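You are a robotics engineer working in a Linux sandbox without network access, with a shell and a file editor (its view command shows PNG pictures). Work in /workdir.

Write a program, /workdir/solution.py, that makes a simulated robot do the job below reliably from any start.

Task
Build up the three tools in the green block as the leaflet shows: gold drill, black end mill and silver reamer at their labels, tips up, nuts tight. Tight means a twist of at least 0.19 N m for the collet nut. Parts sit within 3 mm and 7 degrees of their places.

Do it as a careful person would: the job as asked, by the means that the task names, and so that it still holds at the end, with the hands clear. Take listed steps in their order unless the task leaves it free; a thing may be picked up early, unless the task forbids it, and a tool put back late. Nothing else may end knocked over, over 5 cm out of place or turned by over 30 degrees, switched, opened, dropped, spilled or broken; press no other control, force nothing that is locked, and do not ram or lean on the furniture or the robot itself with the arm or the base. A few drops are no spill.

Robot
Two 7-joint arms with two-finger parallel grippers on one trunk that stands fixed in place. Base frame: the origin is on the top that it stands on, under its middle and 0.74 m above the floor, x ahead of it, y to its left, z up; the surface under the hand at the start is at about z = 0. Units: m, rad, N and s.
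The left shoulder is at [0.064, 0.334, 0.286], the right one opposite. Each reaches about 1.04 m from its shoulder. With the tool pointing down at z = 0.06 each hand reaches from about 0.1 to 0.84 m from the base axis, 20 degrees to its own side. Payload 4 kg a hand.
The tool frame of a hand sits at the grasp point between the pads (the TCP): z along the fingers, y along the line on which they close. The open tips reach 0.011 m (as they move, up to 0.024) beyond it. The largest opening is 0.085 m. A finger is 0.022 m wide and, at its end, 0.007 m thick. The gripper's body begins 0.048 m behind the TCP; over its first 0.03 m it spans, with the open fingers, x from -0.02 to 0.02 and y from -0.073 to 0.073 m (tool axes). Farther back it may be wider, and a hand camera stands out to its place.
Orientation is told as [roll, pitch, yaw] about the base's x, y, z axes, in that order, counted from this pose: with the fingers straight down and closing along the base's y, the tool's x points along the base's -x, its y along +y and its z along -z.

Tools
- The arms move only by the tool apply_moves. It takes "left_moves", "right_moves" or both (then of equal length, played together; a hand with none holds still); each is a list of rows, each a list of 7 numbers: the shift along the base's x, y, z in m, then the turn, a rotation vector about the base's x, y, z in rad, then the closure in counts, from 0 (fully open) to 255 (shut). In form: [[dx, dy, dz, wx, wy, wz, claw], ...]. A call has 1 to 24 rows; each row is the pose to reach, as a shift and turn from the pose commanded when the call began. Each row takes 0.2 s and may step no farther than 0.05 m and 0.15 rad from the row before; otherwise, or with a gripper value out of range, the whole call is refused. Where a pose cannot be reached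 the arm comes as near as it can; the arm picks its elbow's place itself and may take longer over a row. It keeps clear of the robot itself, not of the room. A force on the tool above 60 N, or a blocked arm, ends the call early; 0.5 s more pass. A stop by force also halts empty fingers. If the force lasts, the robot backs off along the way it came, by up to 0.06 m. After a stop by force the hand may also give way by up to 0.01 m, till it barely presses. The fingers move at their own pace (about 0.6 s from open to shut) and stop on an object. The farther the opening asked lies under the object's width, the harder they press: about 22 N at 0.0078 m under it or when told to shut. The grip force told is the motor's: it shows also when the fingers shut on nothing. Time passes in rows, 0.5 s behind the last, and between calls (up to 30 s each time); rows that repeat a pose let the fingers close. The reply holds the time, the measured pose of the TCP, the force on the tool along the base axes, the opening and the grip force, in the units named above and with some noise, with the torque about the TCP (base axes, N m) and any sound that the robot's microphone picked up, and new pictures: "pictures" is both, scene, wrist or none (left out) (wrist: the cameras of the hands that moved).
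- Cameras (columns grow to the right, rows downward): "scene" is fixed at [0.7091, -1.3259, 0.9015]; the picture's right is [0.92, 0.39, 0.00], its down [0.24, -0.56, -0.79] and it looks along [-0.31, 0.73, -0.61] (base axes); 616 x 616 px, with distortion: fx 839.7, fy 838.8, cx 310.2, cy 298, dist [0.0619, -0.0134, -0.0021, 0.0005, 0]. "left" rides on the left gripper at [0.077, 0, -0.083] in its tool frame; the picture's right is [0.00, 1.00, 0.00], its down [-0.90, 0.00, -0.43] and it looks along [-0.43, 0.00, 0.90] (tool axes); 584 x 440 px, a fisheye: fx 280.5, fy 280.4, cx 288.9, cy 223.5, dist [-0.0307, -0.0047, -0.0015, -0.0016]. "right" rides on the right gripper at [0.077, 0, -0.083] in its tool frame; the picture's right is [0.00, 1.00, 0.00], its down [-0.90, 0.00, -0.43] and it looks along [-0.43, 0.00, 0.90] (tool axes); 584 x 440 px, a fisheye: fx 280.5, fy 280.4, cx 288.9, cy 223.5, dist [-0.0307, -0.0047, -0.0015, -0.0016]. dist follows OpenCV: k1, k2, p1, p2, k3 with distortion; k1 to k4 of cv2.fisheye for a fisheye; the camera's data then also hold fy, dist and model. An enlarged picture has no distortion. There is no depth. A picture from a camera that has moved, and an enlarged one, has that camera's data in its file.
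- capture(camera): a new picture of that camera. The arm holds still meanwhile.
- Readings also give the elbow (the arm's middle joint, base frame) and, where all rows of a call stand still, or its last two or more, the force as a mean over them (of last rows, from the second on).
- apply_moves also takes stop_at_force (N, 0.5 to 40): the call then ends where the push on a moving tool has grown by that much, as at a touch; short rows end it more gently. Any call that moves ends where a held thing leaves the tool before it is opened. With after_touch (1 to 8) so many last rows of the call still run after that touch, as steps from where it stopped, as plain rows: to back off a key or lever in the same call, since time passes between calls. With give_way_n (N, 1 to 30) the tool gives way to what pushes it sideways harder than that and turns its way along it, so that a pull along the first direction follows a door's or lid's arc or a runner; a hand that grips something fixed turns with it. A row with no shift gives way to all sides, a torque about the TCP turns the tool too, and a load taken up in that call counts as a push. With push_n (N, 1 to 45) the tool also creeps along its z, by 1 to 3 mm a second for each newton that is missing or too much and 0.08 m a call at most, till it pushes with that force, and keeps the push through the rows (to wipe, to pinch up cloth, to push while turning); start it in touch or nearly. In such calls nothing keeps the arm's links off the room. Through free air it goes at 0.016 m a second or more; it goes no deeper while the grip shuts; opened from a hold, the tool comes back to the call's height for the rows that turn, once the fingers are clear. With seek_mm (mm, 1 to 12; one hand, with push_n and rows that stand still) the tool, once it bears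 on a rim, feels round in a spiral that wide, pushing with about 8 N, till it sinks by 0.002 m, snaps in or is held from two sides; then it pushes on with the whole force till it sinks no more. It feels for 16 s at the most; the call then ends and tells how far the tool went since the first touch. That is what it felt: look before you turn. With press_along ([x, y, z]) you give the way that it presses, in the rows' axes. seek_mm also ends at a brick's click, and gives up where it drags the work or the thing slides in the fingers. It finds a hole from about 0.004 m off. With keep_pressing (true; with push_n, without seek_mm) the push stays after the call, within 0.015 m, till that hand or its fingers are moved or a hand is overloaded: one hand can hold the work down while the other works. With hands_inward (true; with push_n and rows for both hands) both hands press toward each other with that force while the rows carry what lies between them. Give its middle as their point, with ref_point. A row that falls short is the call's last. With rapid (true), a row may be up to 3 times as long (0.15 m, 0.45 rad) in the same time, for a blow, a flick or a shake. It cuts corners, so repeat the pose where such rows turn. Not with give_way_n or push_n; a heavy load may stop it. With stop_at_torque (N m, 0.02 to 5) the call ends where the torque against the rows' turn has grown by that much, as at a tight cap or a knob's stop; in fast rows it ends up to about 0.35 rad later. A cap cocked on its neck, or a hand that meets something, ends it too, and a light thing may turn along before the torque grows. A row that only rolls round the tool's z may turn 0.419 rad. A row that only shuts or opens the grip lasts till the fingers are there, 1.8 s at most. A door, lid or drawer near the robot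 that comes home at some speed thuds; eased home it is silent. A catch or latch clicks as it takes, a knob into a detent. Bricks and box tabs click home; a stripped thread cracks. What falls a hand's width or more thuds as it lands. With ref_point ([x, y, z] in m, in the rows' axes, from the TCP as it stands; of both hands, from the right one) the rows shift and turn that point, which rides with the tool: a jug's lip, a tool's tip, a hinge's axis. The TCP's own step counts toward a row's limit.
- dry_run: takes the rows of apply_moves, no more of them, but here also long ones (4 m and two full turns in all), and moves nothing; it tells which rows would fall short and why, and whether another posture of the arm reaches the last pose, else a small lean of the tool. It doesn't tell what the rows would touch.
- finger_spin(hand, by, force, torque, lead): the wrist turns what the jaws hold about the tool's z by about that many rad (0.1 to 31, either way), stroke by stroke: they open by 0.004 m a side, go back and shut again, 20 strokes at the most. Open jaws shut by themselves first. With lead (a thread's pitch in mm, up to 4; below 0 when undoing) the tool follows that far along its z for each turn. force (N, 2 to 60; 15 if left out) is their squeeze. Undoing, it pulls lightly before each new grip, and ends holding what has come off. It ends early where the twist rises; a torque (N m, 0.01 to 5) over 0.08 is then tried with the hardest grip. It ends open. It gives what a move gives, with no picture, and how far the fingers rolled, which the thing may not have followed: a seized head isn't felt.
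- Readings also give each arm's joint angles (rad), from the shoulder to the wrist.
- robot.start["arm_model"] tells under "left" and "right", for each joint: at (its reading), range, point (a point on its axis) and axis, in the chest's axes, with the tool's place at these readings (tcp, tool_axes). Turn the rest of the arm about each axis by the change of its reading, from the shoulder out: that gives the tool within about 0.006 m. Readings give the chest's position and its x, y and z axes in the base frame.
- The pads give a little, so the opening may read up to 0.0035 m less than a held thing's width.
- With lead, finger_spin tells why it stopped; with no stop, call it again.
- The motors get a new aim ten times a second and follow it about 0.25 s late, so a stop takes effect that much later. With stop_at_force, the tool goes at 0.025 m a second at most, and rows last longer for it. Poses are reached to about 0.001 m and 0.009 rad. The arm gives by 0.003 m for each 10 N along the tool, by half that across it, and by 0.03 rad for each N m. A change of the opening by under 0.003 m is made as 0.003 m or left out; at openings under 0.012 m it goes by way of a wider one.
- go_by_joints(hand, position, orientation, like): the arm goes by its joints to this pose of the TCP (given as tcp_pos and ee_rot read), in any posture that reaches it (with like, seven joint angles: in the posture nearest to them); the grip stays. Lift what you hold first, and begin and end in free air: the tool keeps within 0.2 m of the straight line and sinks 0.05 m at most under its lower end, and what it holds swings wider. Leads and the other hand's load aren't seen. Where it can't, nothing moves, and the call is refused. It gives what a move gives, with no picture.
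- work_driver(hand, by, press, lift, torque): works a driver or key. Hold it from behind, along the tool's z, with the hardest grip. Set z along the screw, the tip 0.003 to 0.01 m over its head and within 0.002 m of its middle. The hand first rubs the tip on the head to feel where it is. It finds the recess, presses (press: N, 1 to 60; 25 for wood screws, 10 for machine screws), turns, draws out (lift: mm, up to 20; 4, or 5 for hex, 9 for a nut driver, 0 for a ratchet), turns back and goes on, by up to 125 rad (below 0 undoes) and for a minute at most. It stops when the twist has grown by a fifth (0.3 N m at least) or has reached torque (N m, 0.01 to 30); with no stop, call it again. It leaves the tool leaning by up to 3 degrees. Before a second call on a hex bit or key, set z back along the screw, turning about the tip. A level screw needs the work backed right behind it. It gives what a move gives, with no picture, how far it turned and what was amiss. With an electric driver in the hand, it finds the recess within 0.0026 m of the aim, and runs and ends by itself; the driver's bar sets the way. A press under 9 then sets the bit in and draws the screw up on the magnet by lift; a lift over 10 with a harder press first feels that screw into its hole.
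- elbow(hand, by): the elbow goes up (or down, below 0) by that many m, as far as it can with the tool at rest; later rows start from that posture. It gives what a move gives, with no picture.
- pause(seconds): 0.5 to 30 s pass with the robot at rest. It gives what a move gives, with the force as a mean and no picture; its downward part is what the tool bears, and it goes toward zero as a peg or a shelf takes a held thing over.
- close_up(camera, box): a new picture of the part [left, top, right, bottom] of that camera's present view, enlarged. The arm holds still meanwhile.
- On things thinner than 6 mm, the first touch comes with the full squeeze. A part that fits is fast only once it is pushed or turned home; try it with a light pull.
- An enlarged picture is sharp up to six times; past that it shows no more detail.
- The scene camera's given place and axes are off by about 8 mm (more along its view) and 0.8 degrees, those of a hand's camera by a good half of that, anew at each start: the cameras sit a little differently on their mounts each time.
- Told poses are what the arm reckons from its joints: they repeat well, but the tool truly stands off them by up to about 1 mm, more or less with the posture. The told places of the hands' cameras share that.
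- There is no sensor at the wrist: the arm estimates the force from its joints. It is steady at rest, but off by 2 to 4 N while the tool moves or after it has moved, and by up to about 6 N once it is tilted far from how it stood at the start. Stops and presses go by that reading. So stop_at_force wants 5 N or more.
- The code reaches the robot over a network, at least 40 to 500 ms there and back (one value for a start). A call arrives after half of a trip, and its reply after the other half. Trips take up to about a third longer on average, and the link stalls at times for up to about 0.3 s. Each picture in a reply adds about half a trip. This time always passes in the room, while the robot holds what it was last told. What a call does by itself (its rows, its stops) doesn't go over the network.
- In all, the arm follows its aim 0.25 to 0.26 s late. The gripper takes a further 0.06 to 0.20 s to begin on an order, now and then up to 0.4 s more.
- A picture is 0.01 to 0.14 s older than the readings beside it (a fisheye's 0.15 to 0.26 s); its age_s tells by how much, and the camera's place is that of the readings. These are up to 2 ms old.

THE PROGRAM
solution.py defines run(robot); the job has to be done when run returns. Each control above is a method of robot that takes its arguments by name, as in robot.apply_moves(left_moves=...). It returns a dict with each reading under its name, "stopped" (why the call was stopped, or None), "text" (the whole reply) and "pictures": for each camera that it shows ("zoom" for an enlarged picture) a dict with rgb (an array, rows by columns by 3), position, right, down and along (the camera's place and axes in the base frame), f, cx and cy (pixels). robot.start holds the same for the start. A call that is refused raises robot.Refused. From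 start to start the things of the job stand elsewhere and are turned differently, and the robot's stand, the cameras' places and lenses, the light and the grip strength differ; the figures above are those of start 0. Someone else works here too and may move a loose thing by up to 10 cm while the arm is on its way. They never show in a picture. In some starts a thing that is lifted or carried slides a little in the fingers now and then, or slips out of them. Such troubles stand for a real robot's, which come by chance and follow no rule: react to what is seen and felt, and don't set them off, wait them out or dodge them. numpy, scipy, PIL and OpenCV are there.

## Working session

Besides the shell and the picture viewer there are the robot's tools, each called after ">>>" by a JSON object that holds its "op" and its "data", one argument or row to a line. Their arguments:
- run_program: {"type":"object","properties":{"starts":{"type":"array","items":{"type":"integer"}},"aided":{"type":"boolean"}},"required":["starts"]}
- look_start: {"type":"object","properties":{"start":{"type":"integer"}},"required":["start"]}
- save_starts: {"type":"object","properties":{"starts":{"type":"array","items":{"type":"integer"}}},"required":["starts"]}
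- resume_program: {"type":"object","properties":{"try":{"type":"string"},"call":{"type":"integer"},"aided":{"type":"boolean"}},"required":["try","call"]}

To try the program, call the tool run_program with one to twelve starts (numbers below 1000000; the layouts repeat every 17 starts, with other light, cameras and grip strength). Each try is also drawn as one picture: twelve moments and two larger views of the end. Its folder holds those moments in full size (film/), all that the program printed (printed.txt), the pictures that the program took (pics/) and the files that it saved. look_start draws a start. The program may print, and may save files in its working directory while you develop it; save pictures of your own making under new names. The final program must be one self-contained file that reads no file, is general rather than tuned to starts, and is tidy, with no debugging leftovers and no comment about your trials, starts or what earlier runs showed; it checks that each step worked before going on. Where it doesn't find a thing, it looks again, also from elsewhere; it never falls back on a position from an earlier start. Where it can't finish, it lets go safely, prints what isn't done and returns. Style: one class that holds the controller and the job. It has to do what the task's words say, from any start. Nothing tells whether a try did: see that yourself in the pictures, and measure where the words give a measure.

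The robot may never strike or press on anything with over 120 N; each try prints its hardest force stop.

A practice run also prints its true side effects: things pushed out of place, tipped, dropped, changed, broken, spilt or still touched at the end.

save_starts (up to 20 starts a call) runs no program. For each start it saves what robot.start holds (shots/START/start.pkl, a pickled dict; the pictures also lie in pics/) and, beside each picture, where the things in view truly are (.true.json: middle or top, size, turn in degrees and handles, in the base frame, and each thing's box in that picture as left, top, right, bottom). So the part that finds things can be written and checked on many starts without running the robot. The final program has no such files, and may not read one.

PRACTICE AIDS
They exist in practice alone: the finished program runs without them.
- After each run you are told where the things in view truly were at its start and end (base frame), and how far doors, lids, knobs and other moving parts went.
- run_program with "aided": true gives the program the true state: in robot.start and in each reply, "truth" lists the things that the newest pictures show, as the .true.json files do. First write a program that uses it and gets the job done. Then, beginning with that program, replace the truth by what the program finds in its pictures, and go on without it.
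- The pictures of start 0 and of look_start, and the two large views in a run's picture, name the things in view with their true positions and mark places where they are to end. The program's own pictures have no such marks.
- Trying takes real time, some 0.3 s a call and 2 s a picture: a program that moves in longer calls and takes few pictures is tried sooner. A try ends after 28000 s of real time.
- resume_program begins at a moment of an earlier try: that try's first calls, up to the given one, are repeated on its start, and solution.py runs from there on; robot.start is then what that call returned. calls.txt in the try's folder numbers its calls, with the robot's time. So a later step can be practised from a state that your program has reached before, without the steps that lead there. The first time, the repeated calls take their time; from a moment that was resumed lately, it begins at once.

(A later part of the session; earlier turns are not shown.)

>>> {"op": "run_program", "data": {
  "starts": [306,307,308,309,310,311,313,315,316,319,321,322],
  "aided": true
}}

```text
start 306: the program ran to its end; ended at 417 s after 200 calls; force stops 0; side effects: none; picture: runs/035_start306/film.png
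truly, at the start (base frame, m): collet chuck middle [0.187, 0.009, 0.049], turned -23.0 degrees; collet middle [0.22, -0.332, 0.018], turned 100.0 degrees; twist drill middle [0.469, -0.522, 0.044], turned -34.0 degrees; collet chuck middle [0.318, -0.168, 0.049], turned -52.0 degrees; collet middle [0.626, -0.586, 0.018], turned 29.0 degrees; end mill middle [0.508, -0.462, 0.041], turned -34.0 degrees; collet chuck middle [0.108, -0.218, 0.049], turned -8.0 degrees; collet middle [0.337, -0.529, 0.018], turned -154.0 degrees; reamer middle [0.429, -0.582, 0.046], turned -34.0 degrees; collet nut middle [0.477, -0.614, 0.035], turned -34.0 degrees; collet nut middle [0.517, -0.554, 0.035], turned -34.0 degrees; collet nut middle [0.557, -0.494, 0.035], turned -34.0 degrees; collet stand middle [0.469, -0.522, 0.012], turned -34.0 degrees; leaflet middle [0.547, -0.086, 0.133], turned -35.0 degrees
truly, at the end (base frame, m): collet chuck middle [0.306, -0.071, 0.022], turned -52.0 degrees; collet middle [0.22, -0.332, 0.018], turned 100.0 degrees; twist drill middle [0.469, -0.522, 0.044], turned -34.0 degrees; collet chuck middle [0.297, -0.269, 0.063], turned 134.0 degrees; collet middle [0.626, -0.586, 0.018], turned 29.0 degrees; end mill middle [0.508, -0.462, 0.041], turned -34.0 degrees; collet chuck middle [0.23, -0.202, 0.063], turned 134.0 degrees; collet middle [0.337, -0.529, 0.018], turned -154.0 degrees; reamer middle [0.429, -0.582, 0.046], turned -34.0 degrees; collet nut middle [0.477, -0.614, 0.035], turned -34.0 degrees; collet nut middle [0.517, -0.554, 0.035], turned -34.0 degrees; collet nut middle [0.557, -0.494, 0.035], turned -34.0 degrees; leaflet middle [0.57, -0.066, 0.133], turned -44.0 degrees; blue holder stand middle [0.071, -0.099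, 0.028], turned -45.0 degrees
[197 414s] Stopped: the chuck has slipped out of the fingers.
[200 417s] real 635 pics 65 MB 242

start 307: the program ran to its end; ended at 1493 s after 762 calls; force stops 0; side effects: none; picture: runs/035_start307/film.png
truly, at the start (base frame, m): collet chuck middle [0.379, -0.169, 0.049], turned -19.0 degrees; collet middle [0.25, -0.426, 0.018], turned 170.0 degrees; twist drill middle [0.434, -0.547, 0.044], turned -74.0 degrees; collet chuck middle [0.238, -0.038, 0.049], turned -105.0 degrees; collet middle [0.221, -0.342, 0.018], turned 58.0 degrees; end mill middle [0.503, -0.527, 0.041], turned -74.0 degrees; collet chuck middle [0.15, -0.195, 0.049], turned 25.0 degrees; collet middle [0.293, -0.154, 0.018], turned 32.0 degrees; reamer middle [0.365, -0.567, 0.046], turned -74.0 degrees; collet nut middle [0.381, -0.622, 0.035], turned -74.0 degrees; collet nut middle [0.45, -0.602, 0.035], turned -74.0 degrees; collet nut middle [0.519, -0.582, 0.035], turned -74.0 degrees; leaflet middle [0.531, -0.078, 0.133], turned -48.0 degrees; collet stand middle [0.434, -0.547, 0.012], turned -74.0 degrees
truly, at the end (base frame, m): collet chuck middle [0.23, -0.202, 0.063], turned -45.0 degrees; collet middle [0.23, -0.202, 0.106], turned -115.0 degrees; twist drill middle [0.23, -0.202, 0.126], turned -6.0 degrees; collet chuck middle [0.297, -0.269, 0.063], turned 134.0 degrees; collet middle [0.364, -0.336, 0.105], turned 64.0 degrees; end mill middle [0.297, -0.269, 0.123], turned -71.0 degrees; collet chuck middle [0.364, -0.336, 0.063], turned -46.0 degrees; collet middle [0.297, -0.269, 0.106], turned 26.0 degrees; reamer middle [0.364, -0.336, 0.128], turned -26.0 degrees; collet nut middle [0.297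, -0.269, 0.113], turned -19.0 degrees; collet nut middle [0.23, -0.202, 0.113], turned 1.0 degrees; collet nut middle [0.364, -0.336, 0.113], turned -101.0 degrees; leaflet middle [0.531, -0.078, 0.133], turned -48.0 degrees; collet stand middle [0.434, -0.547, 0.012], turned -74.0 degrees; blue holder stand middle [0.067, -0.096, 0.028], turned -47.0 degrees
[760 1490s] The three tools are built and their nuts are tight.
[762 1493s] real 2225 pics 152 MB 242

start 308: the program ran to its end; ended at 1310 s after 694 calls; force stops 0; side effects: none; picture: runs/035_start308/film.png
truly, at the start (base frame, m): collet chuck middle [0.125, -0.266, 0.049], turned 144.0 degrees; collet middle [0.378, -0.224, 0.018], turned -83.0 degrees; twist drill middle [0.588, -0.529, 0.044], turned -25.0 degrees; collet chuck middle [0.236, -0.396, 0.049], turned -126.0 degrees; collet middle [0.498, -0.707, 0.018], turned -64.0 degrees; end mill middle [0.618, -0.464, 0.041], turned -25.0 degrees; collet chuck middle [0.251, -0.12, 0.049], turned -44.0 degrees; collet middle [0.367, -0.579, 0.018], turned 126.0 degrees; reamer middle [0.557, -0.594, 0.046], turned -25.0 degrees; collet nut middle [0.61, -0.619, 0.035], turned -25.0 degrees; collet nut middle [0.64, -0.553, 0.035], turned -25.0 degrees; collet nut middle [0.67, -0.488, 0.035], turned -25.0 degrees; leaflet middle [0.569, -0.112, 0.133], turned -38.0 degrees; collet stand middle [0.588, -0.529, 0.012], turned -25.0 degrees; blue holder stand middle [0.106, -0.134, 0.028], turned -45.0 degrees
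truly, at the end (base frame, m): collet chuck middle [0.265, -0.237, 0.063], turned -46.0 degrees; collet middle [0.4, -0.371, 0.106], turned -97.0 degrees; twist drill middle [0.265, -0.237, 0.126], turned 22.0 degrees; collet chuck middle [0.399, -0.371, 0.063], turned 134.0 degrees; collet middle [0.332, -0.304, 0.106], turned -14.0 degrees; end mill middle [0.332, -0.304, 0.123], turned -4.0 degrees; collet chuck middle [0.332, -0.304, 0.063], turned 134.0 degrees; collet middle [0.265, -0.237, 0.105], turned -171.0 degrees; reamer middle [0.399, -0.371, 0.128], turned 6.0 degrees; collet nut middle [0.332, -0.304, 0.113], turned 10.0 degrees; collet nut middle [0.399, -0.371, 0.113], turned -10.0 degrees; collet nut middle [0.265, -0.237, 0.113], turned -23.0 degrees; leaflet middle [0.569, -0.112, 0.133], turned -38.0 degrees; collet stand middle [0.588, -0.529, 0.012], turned -25.0 degrees; blue holder stand middle [0.106, -0.134, 0.028], turned -45.0 degrees
[692 1307s] The three tools are built and their nuts are tight.
[694 1310s] real 2024 pics 131 MB 239

start 309: the program ran to its end; ended at 1319 s after 610 calls; force stops 0; side effects: none; picture: runs/035_start309/film.png
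truly, at the start (base frame, m): collet chuck middle [0.235, 0.366, 0.049], turned -27.0 degrees; collet middle [0.196, 0.427, 0.018], turned 80.0 degrees; twist drill middle [0.094, 0.12, 0.044], turned -133.0 degrees; collet chuck middle [0.449, 0.241, 0.049], turned -77.0 degrees; collet middle [0.406, 0.184, 0.018], turned 175.0 degrees; end mill middle [0.147, 0.071, 0.041], turned -133.0 degrees; collet chuck middle [0.247, 0.516, 0.049], turned -34.0 degrees; collet middle [0.181, 0.33, 0.018], turned -148.0 degrees; reamer middle [0.041, 0.168, 0.046], turned -133.0 degrees; collet nut middle [0.055, 0.077, 0.035], turned -133.0 degrees; collet nut middle [0.108, 0.028, 0.035], turned -133.0 degrees; leaflet middle [0.494, 0.007, 0.133], turned -140.0 degrees; blue holder stand middle [0.466, 0.495, 0.028], turned -135.0 degrees; collet stand middle [0.094, 0.12, 0.012], turned -133.0 degrees
truly, at the end (base frame, m): collet chuck middle [0.23, 0.201, 0.063], turned -136.0 degrees; collet middle [0.296, 0.269, 0.106], turned 36.0 degrees; twist drill middle [0.094, 0.12, 0.044], turned -133.0 degrees; collet chuck middle [0.297, 0.269, 0.063], turned -135.0 degrees; collet middle [0.364, 0.336, 0.106], turned -141.0 degrees; end mill middle [0.147, 0.071, 0.041], turned -133.0 degrees; collet chuck middle [0.364, 0.336, 0.063], turned -136.0 degrees; collet middle [0.139, 0.224, 0.011], turned -12.0 degrees; reamer middle [0.041, 0.168, 0.046], turned -133.0 degrees; collet nut middle [0.002, 0.126, 0.035], turned -133.0 degrees; collet nut middle [0.055, 0.077, 0.035], turned -133.0 degrees; collet nut middle [0.108, 0.028, 0.035], turned -133.0 degrees; leaflet middle [0.494, 0.007, 0.133], turned -140.0 degrees; collet stand middle [0.094, 0.12, 0.012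], turned -133.0 degrees
[608 1315s] Stopped: this step has been tried too often.
[610 1319s] real 1847 pics 214 MB 248

start 310: the program ran to its end; ended at 1677 s after 772 calls; force stops 0; side effects: none; picture: runs/035_start310/film.png
truly, at the start (base frame, m): collet chuck middle [0.146, -0.354, 0.023], turned -45.0 degrees; collet middle [0.545, -0.407, 0.018], turned -83.0 degrees; twist drill middle [0.414, -0.587, 0.044], turned -49.0 degrees; collet chuck middle [0.187, -0.111, 0.049], turned -152.0 degrees; collet middle [0.174, -0.376, 0.018], turned 162.0 degrees; end mill middle [0.468, -0.539, 0.041], turned -49.0 degrees; collet chuck middle [0.366, -0.252, 0.049], turned 147.0 degrees; collet middle [0.223, -0.445, 0.018], turned -11.0 degrees; reamer middle [0.36, -0.634, 0.046], turned -49.0 degrees; collet nut middle [0.398, -0.678, 0.035], turned -49.0 degrees; collet nut middle [0.452, -0.63, 0.035], turned -49.0 degrees; collet nut middle [0.506, -0.583, 0.035], turned -49.0 degrees; leaflet middle [0.399, -0.008, 0.133], turned -37.0 degrees; collet stand middle [0.414, -0.587, 0.012], turned -49.0 degrees
truly, at the end (base frame, m): collet chuck middle [0.329, -0.371, 0.063], turned -46.0 degrees; collet middle [0.262, -0.304, 0.106], turned -70.0 degrees; twist drill middle [0.195, -0.237, 0.126], turned 41.0 degrees; collet chuck middle [0.262, -0.304, 0.063], turned 134.0 degrees; collet middle [0.329, -0.371, 0.106], turned -145.0 degrees; end mill middle [0.262, -0.304, 0.123], turned -7.0 degrees; collet chuck middle [0.195, -0.237, 0.063], turned -46.0 degrees; collet middle [0.195, -0.237, 0.106], turned 62.0 degrees; reamer middle [0.329, -0.371, 0.128], turned 61.0 degrees; collet nut middle [0.262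, -0.304, 0.113], turned -21.0 degrees; collet nut middle [0.195, -0.237, 0.113], turned -84.0 degrees; collet nut middle [0.329, -0.371, 0.113], turned -39.0 degrees; leaflet middle [0.399, -0.008, 0.133], turned -37.0 degrees; collet stand middle [0.414, -0.587, 0.012], turned -49.0 degrees; blue holder stand middle [0.035, -0.134, 0.028], turned -45.0 degrees
[770 1673s] The three tools are built and their nuts are tight.
[772 1677s] real 2465 pics 161 MB 243

start 311: the program ran to its end; ended at 1713 s after 853 calls; force stops 0; side effects: none; picture: runs/035_start311/film.png
truly, at the start (base frame, m): collet chuck middle [0.195, -0.097, 0.049], turned 126.0 degrees; collet middle [0.41, -0.232, 0.018], turned 123.0 degrees; twist drill middle [0.534, -0.463, 0.044], turned -62.0 degrees; collet chuck middle [0.252, -0.426, 0.049], turned -8.0 degrees; collet middle [0.32, -0.157, 0.011], turned 175.0 degrees; end mill middle [0.597, -0.43, 0.041], turned -62.0 degrees; collet chuck middle [0.374, -0.178, 0.049], turned -47.0 degrees; collet middle [0.335, -0.384, 0.026], turned -20.0 degrees; reamer middle [0.47, -0.497, 0.046], turned -62.0 degrees; collet nut middle [0.497, -0.548, 0.035], turned -62.0 degrees; collet nut middle [0.561, -0.514, 0.035], turned -62.0 degrees; collet nut middle [0.624, -0.481, 0.035], turned -62.0 degrees; leaflet middle [0.439, 0.003, 0.133], turned -47.0 degrees; collet stand middle [0.534, -0.463, 0.012], turned -62.0 degrees
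truly, at the end (base frame, m): collet chuck middle [0.297, -0.269, 0.063], turned -46.0 degrees; collet middle [0.297, -0.269, 0.106], turned 123.0 degrees; twist drill middle [0.23, -0.201, 0.126], turned -6.0 degrees; collet chuck middle [0.23, -0.201, 0.063], turned -46.0 degrees; collet middle [0.364, -0.336, 0.105], turned 67.0 degrees; end mill middle [0.297, -0.269, 0.123], turned -34.0 degrees; collet chuck middle [0.364, -0.336, 0.063], turned 134.0 degrees; collet middle [0.23, -0.201, 0.106], turned 22.0 degrees; reamer middle [0.364, -0.336, 0.128], turned 13.0 degrees; collet nut middle [0.23, -0.201, 0.113], turned -45.0 degrees; collet nut middle [0.297, -0.269, 0.113], turned -31.0 degrees; collet nut middle [0.364, -0.336, 0.113], turned 118.0 degrees; leaflet middle [0.441, 0.005, 0.133], turned -47.0 degrees; collet stand middle [0.534, -0.463, 0.012], turned -62.0 degrees; blue holder stand middle [0.071, -0.099, 0.028], turned -45.0 degrees
[851 1710s] The three tools are built and their nuts are tight.
[853 1713s] real 2599 pics 172 MB 251

start 313: the program ran to its end; ended at 1806 s after 870 calls; force stops 0; side effects: none; picture: runs/035_start313/film.png
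truly, at the start (base frame, m): collet chuck middle [0.588, 0.358, 0.049], turned -116.0 degrees; collet middle [-0.103, 0.163, 0.018], turned 155.0 degrees; twist drill middle [0.097, 0.129, 0.044], turned -139.0 degrees; collet chuck middle [0.216, 0.348, 0.049], turned 157.0 degrees; collet middle [0.173, 0.042, 0.018], turned -145.0 degrees; end mill middle [0.144, 0.075, 0.041], turned -139.0 degrees; collet chuck middle [0.252, 0.427, 0.049], turned 12.0 degrees; collet middle [0.183, -0.015, 0.018], turned -28.0 degrees; reamer middle [0.049, 0.183, 0.046], turned -139.0 degrees; collet nut middle [0.006, 0.145, 0.035], turned -139.0 degrees; collet nut middle [0.053, 0.091, 0.035], turned -139.0 degrees; collet nut middle [0.101, 0.036, 0.035], turned -139.0 degrees; leaflet middle [0.457, 0.035, 0.133], turned -136.0 degrees; blue holder stand middle [0.467, 0.495, 0.028], turned -135.0 degrees; collet stand middle [0.097, 0.129, 0.012], turned -139.0 degrees
truly, at the end (base frame, m): collet chuck middle [0.23, 0.202, 0.063], turned -135.0 degrees; collet middle [0.364, 0.336, 0.106], turned -68.0 degrees; twist drill middle [0.364, 0.336, 0.126], turned -54.0 degrees; collet chuck middle [0.364, 0.336, 0.063], turned 45.0 degrees; collet middle [0.229, 0.202, 0.106], turned -111.0 degrees; end mill middle [0.296, 0.269, 0.123], turned -84.0 degrees; collet chuck middle [0.297, 0.269, 0.063], turned -135.0 degrees; collet middle [0.297, 0.269, 0.106], turned 23.0 degrees; reamer middle [0.366, 0.112, 0.005], turned -30.0 degrees; collet nut middle [0.504, 0.321, 0.011], turned -89.0 degrees; collet nut middle [0.053, 0.091, 0.035], turned -139.0 degrees; collet nut middle [0.101, 0.036, 0.035], turned -139.0 degrees; leaflet middle [0.466, 0.02, 0.133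], turned -141.0 degrees; collet stand middle [0.097, 0.129, 0.012], turned -139.0 degrees; blue holder stand middle [0.467, 0.495, 0.028], turned -135.0 degrees
[868 1803s] Stopped: this step has been tried too often.
[870 1806s] real 2526 pics 246 MB 250

start 315: the program ran to its end; ended at 1544 s after 746 calls; force stops 0; side effects: none; picture: runs/035_start315/film.png
truly, at the start (base frame, m): collet chuck middle [0.159, -0.327, 0.049], turned -35.0 degrees; collet middle [0.661, -0.517, 0.018], turned -113.0 degrees; twist drill middle [0.502, -0.412, 0.044], turned -44.0 degrees; collet chuck middle [0.242, -0.063, 0.022], turned 85.0 degrees; collet middle [0.36, -0.562, 0.018], turned 131.0 degrees; end mill middle [0.551, -0.36, 0.041], turned -44.0 degrees; collet chuck middle [0.404, -0.21, 0.022], turned -23.0 degrees; collet middle [0.24, -0.327, 0.018], turned -88.0 degrees; reamer middle [0.452, -0.464, 0.046], turned -44.0 degrees; collet nut middle [0.494, -0.504, 0.035], turned -44.0 degrees; collet nut middle [0.544, -0.452, 0.035], turned -44.0 degrees; collet nut middle [0.593, -0.4, 0.035], turned -44.0 degrees; leaflet middle [0.461, 0.01, 0.133], turned -50.0 degrees; collet stand middle [0.502, -0.412, 0.012], turned -44.0 degrees; blue holder stand middle [0.115, -0.126, 0.028], turned -12.0 degrees
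truly, at the end (base frame, m): collet chuck middle [0.23, -0.201, 0.063], turned 134.0 degrees; collet middle [0.297, -0.269, 0.106], turned -81.0 degrees; twist drill middle [0.228, -0.417, 0.005], turned 97.0 degrees; collet chuck middle [0.364, -0.336, 0.063], turned -45.0 degrees; collet middle [0.23, -0.202, 0.106], turned -153.0 degrees; end mill middle [0.297, -0.269, 0.123], turned -29.0 degrees; collet chuck middle [0.297, -0.269, 0.063], turned 135.0 degrees; collet middle [0.364, -0.336, 0.106], turned -96.0 degrees; reamer middle [0.452, -0.464, 0.046], turned -44.0 degrees; collet nut middle [0.494, -0.504, 0.035], turned -44.0 degrees; collet nut middle [0.544, -0.452, 0.035], turned -44.0 degrees; collet nut middle [0.593, -0.4, 0.035], turned -44.0 degrees; leaflet middle [0.461, 0.01, 0.133], turned -50.0 degrees; collet stand middle [0.502, -0.412, 0.012], turned -44.0 degrees; blue holder stand middle [0.115, -0.126, 0.028], turned -12.0 degrees
[744 1541s] Stopped: this step has been tried too often.
[746 1544s] real 2193 pics 236 MB 268

start 316: the program ran to its end; ended at 1383 s after 700 calls; force stops 0; side effects: none; picture: runs/035_start316/film.png
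truly, at the start (base frame, m): collet chuck middle [0.154, -0.308, 0.049], turned 35.0 degrees; collet middle [0.274, -0.355, 0.018], turned -62.0 degrees; twist drill middle [0.494, -0.468, 0.044], turned -72.0 degrees; collet chuck middle [0.111, -0.181, 0.022], turned -5.0 degrees; collet middle [0.402, -0.204, 0.018], turned -26.0 degrees; end mill middle [0.563, -0.445, 0.041], turned -72.0 degrees; collet chuck middle [0.326, -0.122, 0.049], turned -19.0 degrees; collet middle [0.442, -0.677, 0.018], turned 174.0 degrees; reamer middle [0.426, -0.491, 0.046], turned -72.0 degrees; collet nut middle [0.444, -0.546, 0.035], turned -72.0 degrees; collet nut middle [0.513, -0.523, 0.035], turned -72.0 degrees; collet nut middle [0.581, -0.5, 0.035], turned -72.0 degrees; leaflet middle [0.566, -0.093, 0.133], turned -53.0 degrees; collet stand middle [0.494, -0.468, 0.012], turned -72.0 degrees
truly, at the end (base frame, m): collet chuck middle [0.23, -0.202, 0.063], turned -45.0 degrees; collet middle [0.23, -0.202, 0.106], turned -11.0 degrees; twist drill middle [0.23, -0.202, 0.126], turned -35.0 degrees; collet chuck middle [0.364, -0.336, 0.063], turned -46.0 degrees; collet middle [0.297, -0.269, 0.106], turned -28.0 degrees; end mill middle [0.297, -0.269, 0.123], turned -45.0 degrees; collet chuck middle [0.297, -0.269, 0.063], turned 134.0 degrees; collet middle [0.364, -0.336, 0.106], turned 111.0 degrees; reamer middle [0.364, -0.336, 0.128], turned -39.0 degrees; collet nut middle [0.297, -0.269, 0.113], turned -27.0 degrees; collet nut middle [0.23, -0.202, 0.113], turned -17.0 degrees; collet nut middle [0.364, -0.336, 0.113], turned -57.0 degrees; leaflet middle [0.566, -0.093, 0.133], turned -53.0 degrees; collet stand middle [0.494, -0.468,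 0.012], turned -72.0 degrees; blue holder stand middle [0.071, -0.099, 0.028], turned -45.0 degrees
[698 1380s] The three tools are built and their nuts are tight.
[700 1383s] real 2115 pics 135 MB 243

start 319: the program ran to its end; ended at 1136 s after 632 calls; force stops 0; side effects: none; picture: runs/035_start319/film.png
truly, at the start (base frame, m): collet chuck middle [0.282, -0.467, 0.049], turned -10.0 degrees; collet middle [0.504, -0.357, 0.018], turned -108.0 degrees; twist drill middle [0.471, -0.515, 0.044], turned -41.0 degrees; collet chuck middle [0.367, -0.216, 0.049], turned -106.0 degrees; collet middle [0.619, -0.553, 0.018], turned -34.0 degrees; end mill middle [0.518, -0.461, 0.041], turned -41.0 degrees; collet chuck middle [0.095, -0.24, 0.049], turned 164.0 degrees; collet middle [0.526, -0.313, 0.018], turned -141.0 degrees; reamer middle [0.424, -0.57, 0.046], turned -41.0 degrees; collet nut middle [0.468, -0.608, 0.035], turned -41.0 degrees; collet nut middle [0.515, -0.553, 0.035], turned -41.0 degrees; collet nut middle [0.562, -0.498, 0.035], turned -41.0 degrees; leaflet middle [0.577, -0.111, 0.133], turned -54.0 degrees; collet stand middle [0.471, -0.515, 0.012], turned -41.0 degrees
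truly, at the end (base frame, m): collet chuck middle [0.23, -0.202, 0.063], turned -46.0 degrees; collet middle [0.297, -0.268, 0.106], turned -95.0 degrees; twist drill middle [0.23, -0.202, 0.126], turned 27.0 degrees; collet chuck middle [0.297, -0.268, 0.063], turned 134.0 degrees; collet middle [0.364, -0.336, 0.106], turned -5.0 degrees; end mill middle [0.297, -0.268, 0.123], turned -34.0 degrees; collet chuck middle [0.364, -0.336, 0.063], turned -46.0 degrees; collet middle [0.23, -0.202, 0.106], turned -100.0 degrees; reamer middle [0.364, -0.336, 0.128], turned 0.0 degrees; collet nut middle [0.23, -0.202, 0.113], turned 35.0 degrees; collet nut middle [0.364, -0.336, 0.113], turned -23.0 degrees; collet nut middle [0.297, -0.268, 0.113], turned -29.0 degrees; leaflet middle [0.577, -0.111, 0.133], turned -54.0 degrees; collet stand middle [0.471, -0.515, 0.012], turned -41.0 degrees; blue holder stand middle [0.071, -0.099, 0.028], turned -45.0 degrees
[630 1134s] The three tools are built and their nuts are tight.
[632 1136s] real 1834 pics 121 MB 223

start 321: the program ran to its end; ended at 1246 s after 614 calls; force stops 0; side effects: none; picture: runs/035_start321/film.png
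truly, at the start (base frame, m): collet chuck middle [0.292, -0.4, 0.049], turned -12.0 degrees; collet middle [0.488, -0.475, 0.018], turned 37.0 degrees; twist drill middle [0.532, -0.574, 0.044], turned -46.0 degrees; collet chuck middle [0.315, -0.11, 0.049], turned 168.0 degrees; collet middle [0.491, -0.4, 0.018], turned 28.0 degrees; end mill middle [0.584, -0.524, 0.041], turned -46.0 degrees; collet chuck middle [0.206, -0.351, 0.049], turned 43.0 degrees; collet middle [0.245, -0.499, 0.018], turned 90.0 degrees; reamer middle [0.48, -0.624, 0.046], turned -46.0 degrees; collet nut middle [0.521, -0.666, 0.035], turned -46.0 degrees; collet nut middle [0.573, -0.616, 0.035], turned -46.0 degrees; collet nut middle [0.624, -0.566, 0.035], turned -46.0 degrees; leaflet middle [0.578, -0.123, 0.133], turned -40.0 degrees; collet stand middle [0.532, -0.574, 0.012], turned -46.0 degrees
truly, at the end (base frame, m): collet chuck middle [0.265, -0.237, 0.063], turned -45.0 degrees; collet middle [0.4, -0.372, 0.105], turned 51.0 degrees; twist drill middle [0.265, -0.237, 0.126], turned 12.0 degrees; collet chuck middle [0.332, -0.304, 0.063], turned 134.0 degrees; collet middle [0.333, -0.304, 0.106], turned 52.0 degrees; end mill middle [0.333, -0.304, 0.123], turned -152.0 degrees; collet chuck middle [0.4, -0.372, 0.063], turned -46.0 degrees; collet middle [0.265, -0.237, 0.106], turned 157.0 degrees; reamer middle [0.4, -0.372, 0.128], turned 9.0 degrees; collet nut middle [0.4, -0.372, 0.113], turned -69.0 degrees; collet nut middle [0.332, -0.304, 0.113], turned -11.0 degrees; collet nut middle [0.265, -0.237, 0.113], turned -47.0 degrees; leaflet middle [0.578, -0.123, 0.133], turned -40.0 degrees; collet stand middle [0.532, -0.574, 0.012], turned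 -46.0 degrees; blue holder stand middle [0.106, -0.134, 0.028], turned -45.0 degrees
[612 1243s] The three tools are built and their nuts are tight.
[614 1246s] real 1935 pics 115 MB 242

start 322: the program ran to its end; ended at 1421 s after 710 calls; force stops 0; side effects: none; picture: runs/035_start322/film.png
truly, at the start (base frame, m): collet chuck middle [0.192, 0.436, 0.049], turned -140.0 degrees; collet middle [0.207, 0.528, 0.018], turned 164.0 degrees; twist drill middle [0.137, 0.133, 0.044], turned -141.0 degrees; collet chuck middle [0.271, 0.573, 0.049], turned -11.0 degrees; collet middle [0.342, 0.283, 0.018], turned 113.0 degrees; end mill middle [0.182, 0.077, 0.041], turned -141.0 degrees; collet chuck middle [0.411, 0.5, 0.049], turned 76.0 degrees; collet middle [0.316, 0.232, 0.011], turned 91.0 degrees; reamer middle [0.092, 0.189, 0.046], turned -141.0 degrees; collet nut middle [0.046, 0.153, 0.035], turned -141.0 degrees; collet nut middle [0.091, 0.097, 0.035], turned -141.0 degrees; collet nut middle [0.136, 0.04, 0.035], turned -141.0 degrees; leaflet middle [0.483, 0.088, 0.133], turned -140.0 degrees; blue holder stand middle [0.466, 0.566, 0.028], turned -135.0 degrees; collet stand middle [0.137, 0.133, 0.012], turned -141.0 degrees
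truly, at the end (base frame, m): collet chuck middle [0.23, 0.273, 0.063], turned 44.0 degrees; collet middle [0.297, 0.34, 0.106], turned 114.0 degrees; twist drill middle [0.364, 0.407, 0.126], turned 85.0 degrees; collet chuck middle [0.364, 0.407, 0.063], turned -136.0 degrees; collet middle [0.23, 0.272, 0.106], turned 157.0 degrees; end mill middle [0.297, 0.34, 0.123], turned -74.0 degrees; collet chuck middle [0.297, 0.34, 0.063], turned -136.0 degrees; collet middle [0.364, 0.407, 0.105], turned 67.0 degrees; reamer middle [0.23, 0.272, 0.128], turned -74.0 degrees; collet nut middle [0.23, 0.273, 0.113], turned -67.0 degrees; collet nut middle [0.364, 0.407, 0.113], turned -101.0 degrees; collet nut middle [0.297, 0.34, 0.113], turned -66.0 degrees; collet stand middle [0.137, 0.133, 0.012], turned -141.0 degrees; leaflet middle [0.483, 0.088, 0.133], turned -140.0 degrees; blue holder stand middle [0.466, 0.566, 0.028], turned -135.0 degrees
[708 1418s] The three tools are built and their nuts are tight.
[710 1421s] real 2181 pics 133 MB 240
```

```bash
cd /workdir; ls; cat build.sh; cat dev/f.sh; wc -l dev/parts/*; ls runs | tail -20
```

```text
build.sh
dev
mont.py
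pics
runs
shots
show.sh
solution.py
start0
#!/bin/bash
cd /workdir
if [ "$1" = final ]; then cat dev/parts/[a-e]_*.py > solution.py; else cat dev/parts/[a-e]_*.py dev/parts/z_dev.py > solution.py; fi
python3 -c "import ast;ast.parse(open('solution.py').read())" && wc -l solution.py
#!/bin/bash
# f.sh run from to width
awk -v a=$2 -v b=$3 '{n=substr($1,2)+0} n>=a&&n<=b' /workdir/runs/$1/log.txt | grep -vE "\] +(apply|go_by)" | sed -E 's/ [0-9]+r\]/]/; s/np.float64//g; s/ +/ /g; s/\[ /[/g; s/ \]/]/g' | grep -vE "fixtures|stock|REFUSED|=====|NOTHING" | grep -vE "inspect.*(nut|collet|chuck|drill|mill|reamer) mid.*true tilt 0 " | cut -c1-${4:-150}
   78 dev/parts/a_head.py
  142 dev/parts/b_geom.py
  311 dev/parts/c_vision.py
  176 dev/parts/d_find.py
  875 dev/parts/e_job.py
  137 dev/parts/z_dev.py
 1719 total
034_start102
034_start110
034_start120
034_start203
034_start207
034_start208
034_start209
034_start213
035_start306
035_start307
035_start308
035_start309
035_start310
035_start311
035_start313
035_start315
035_start316
035_start319
035_start321
035_start322
```

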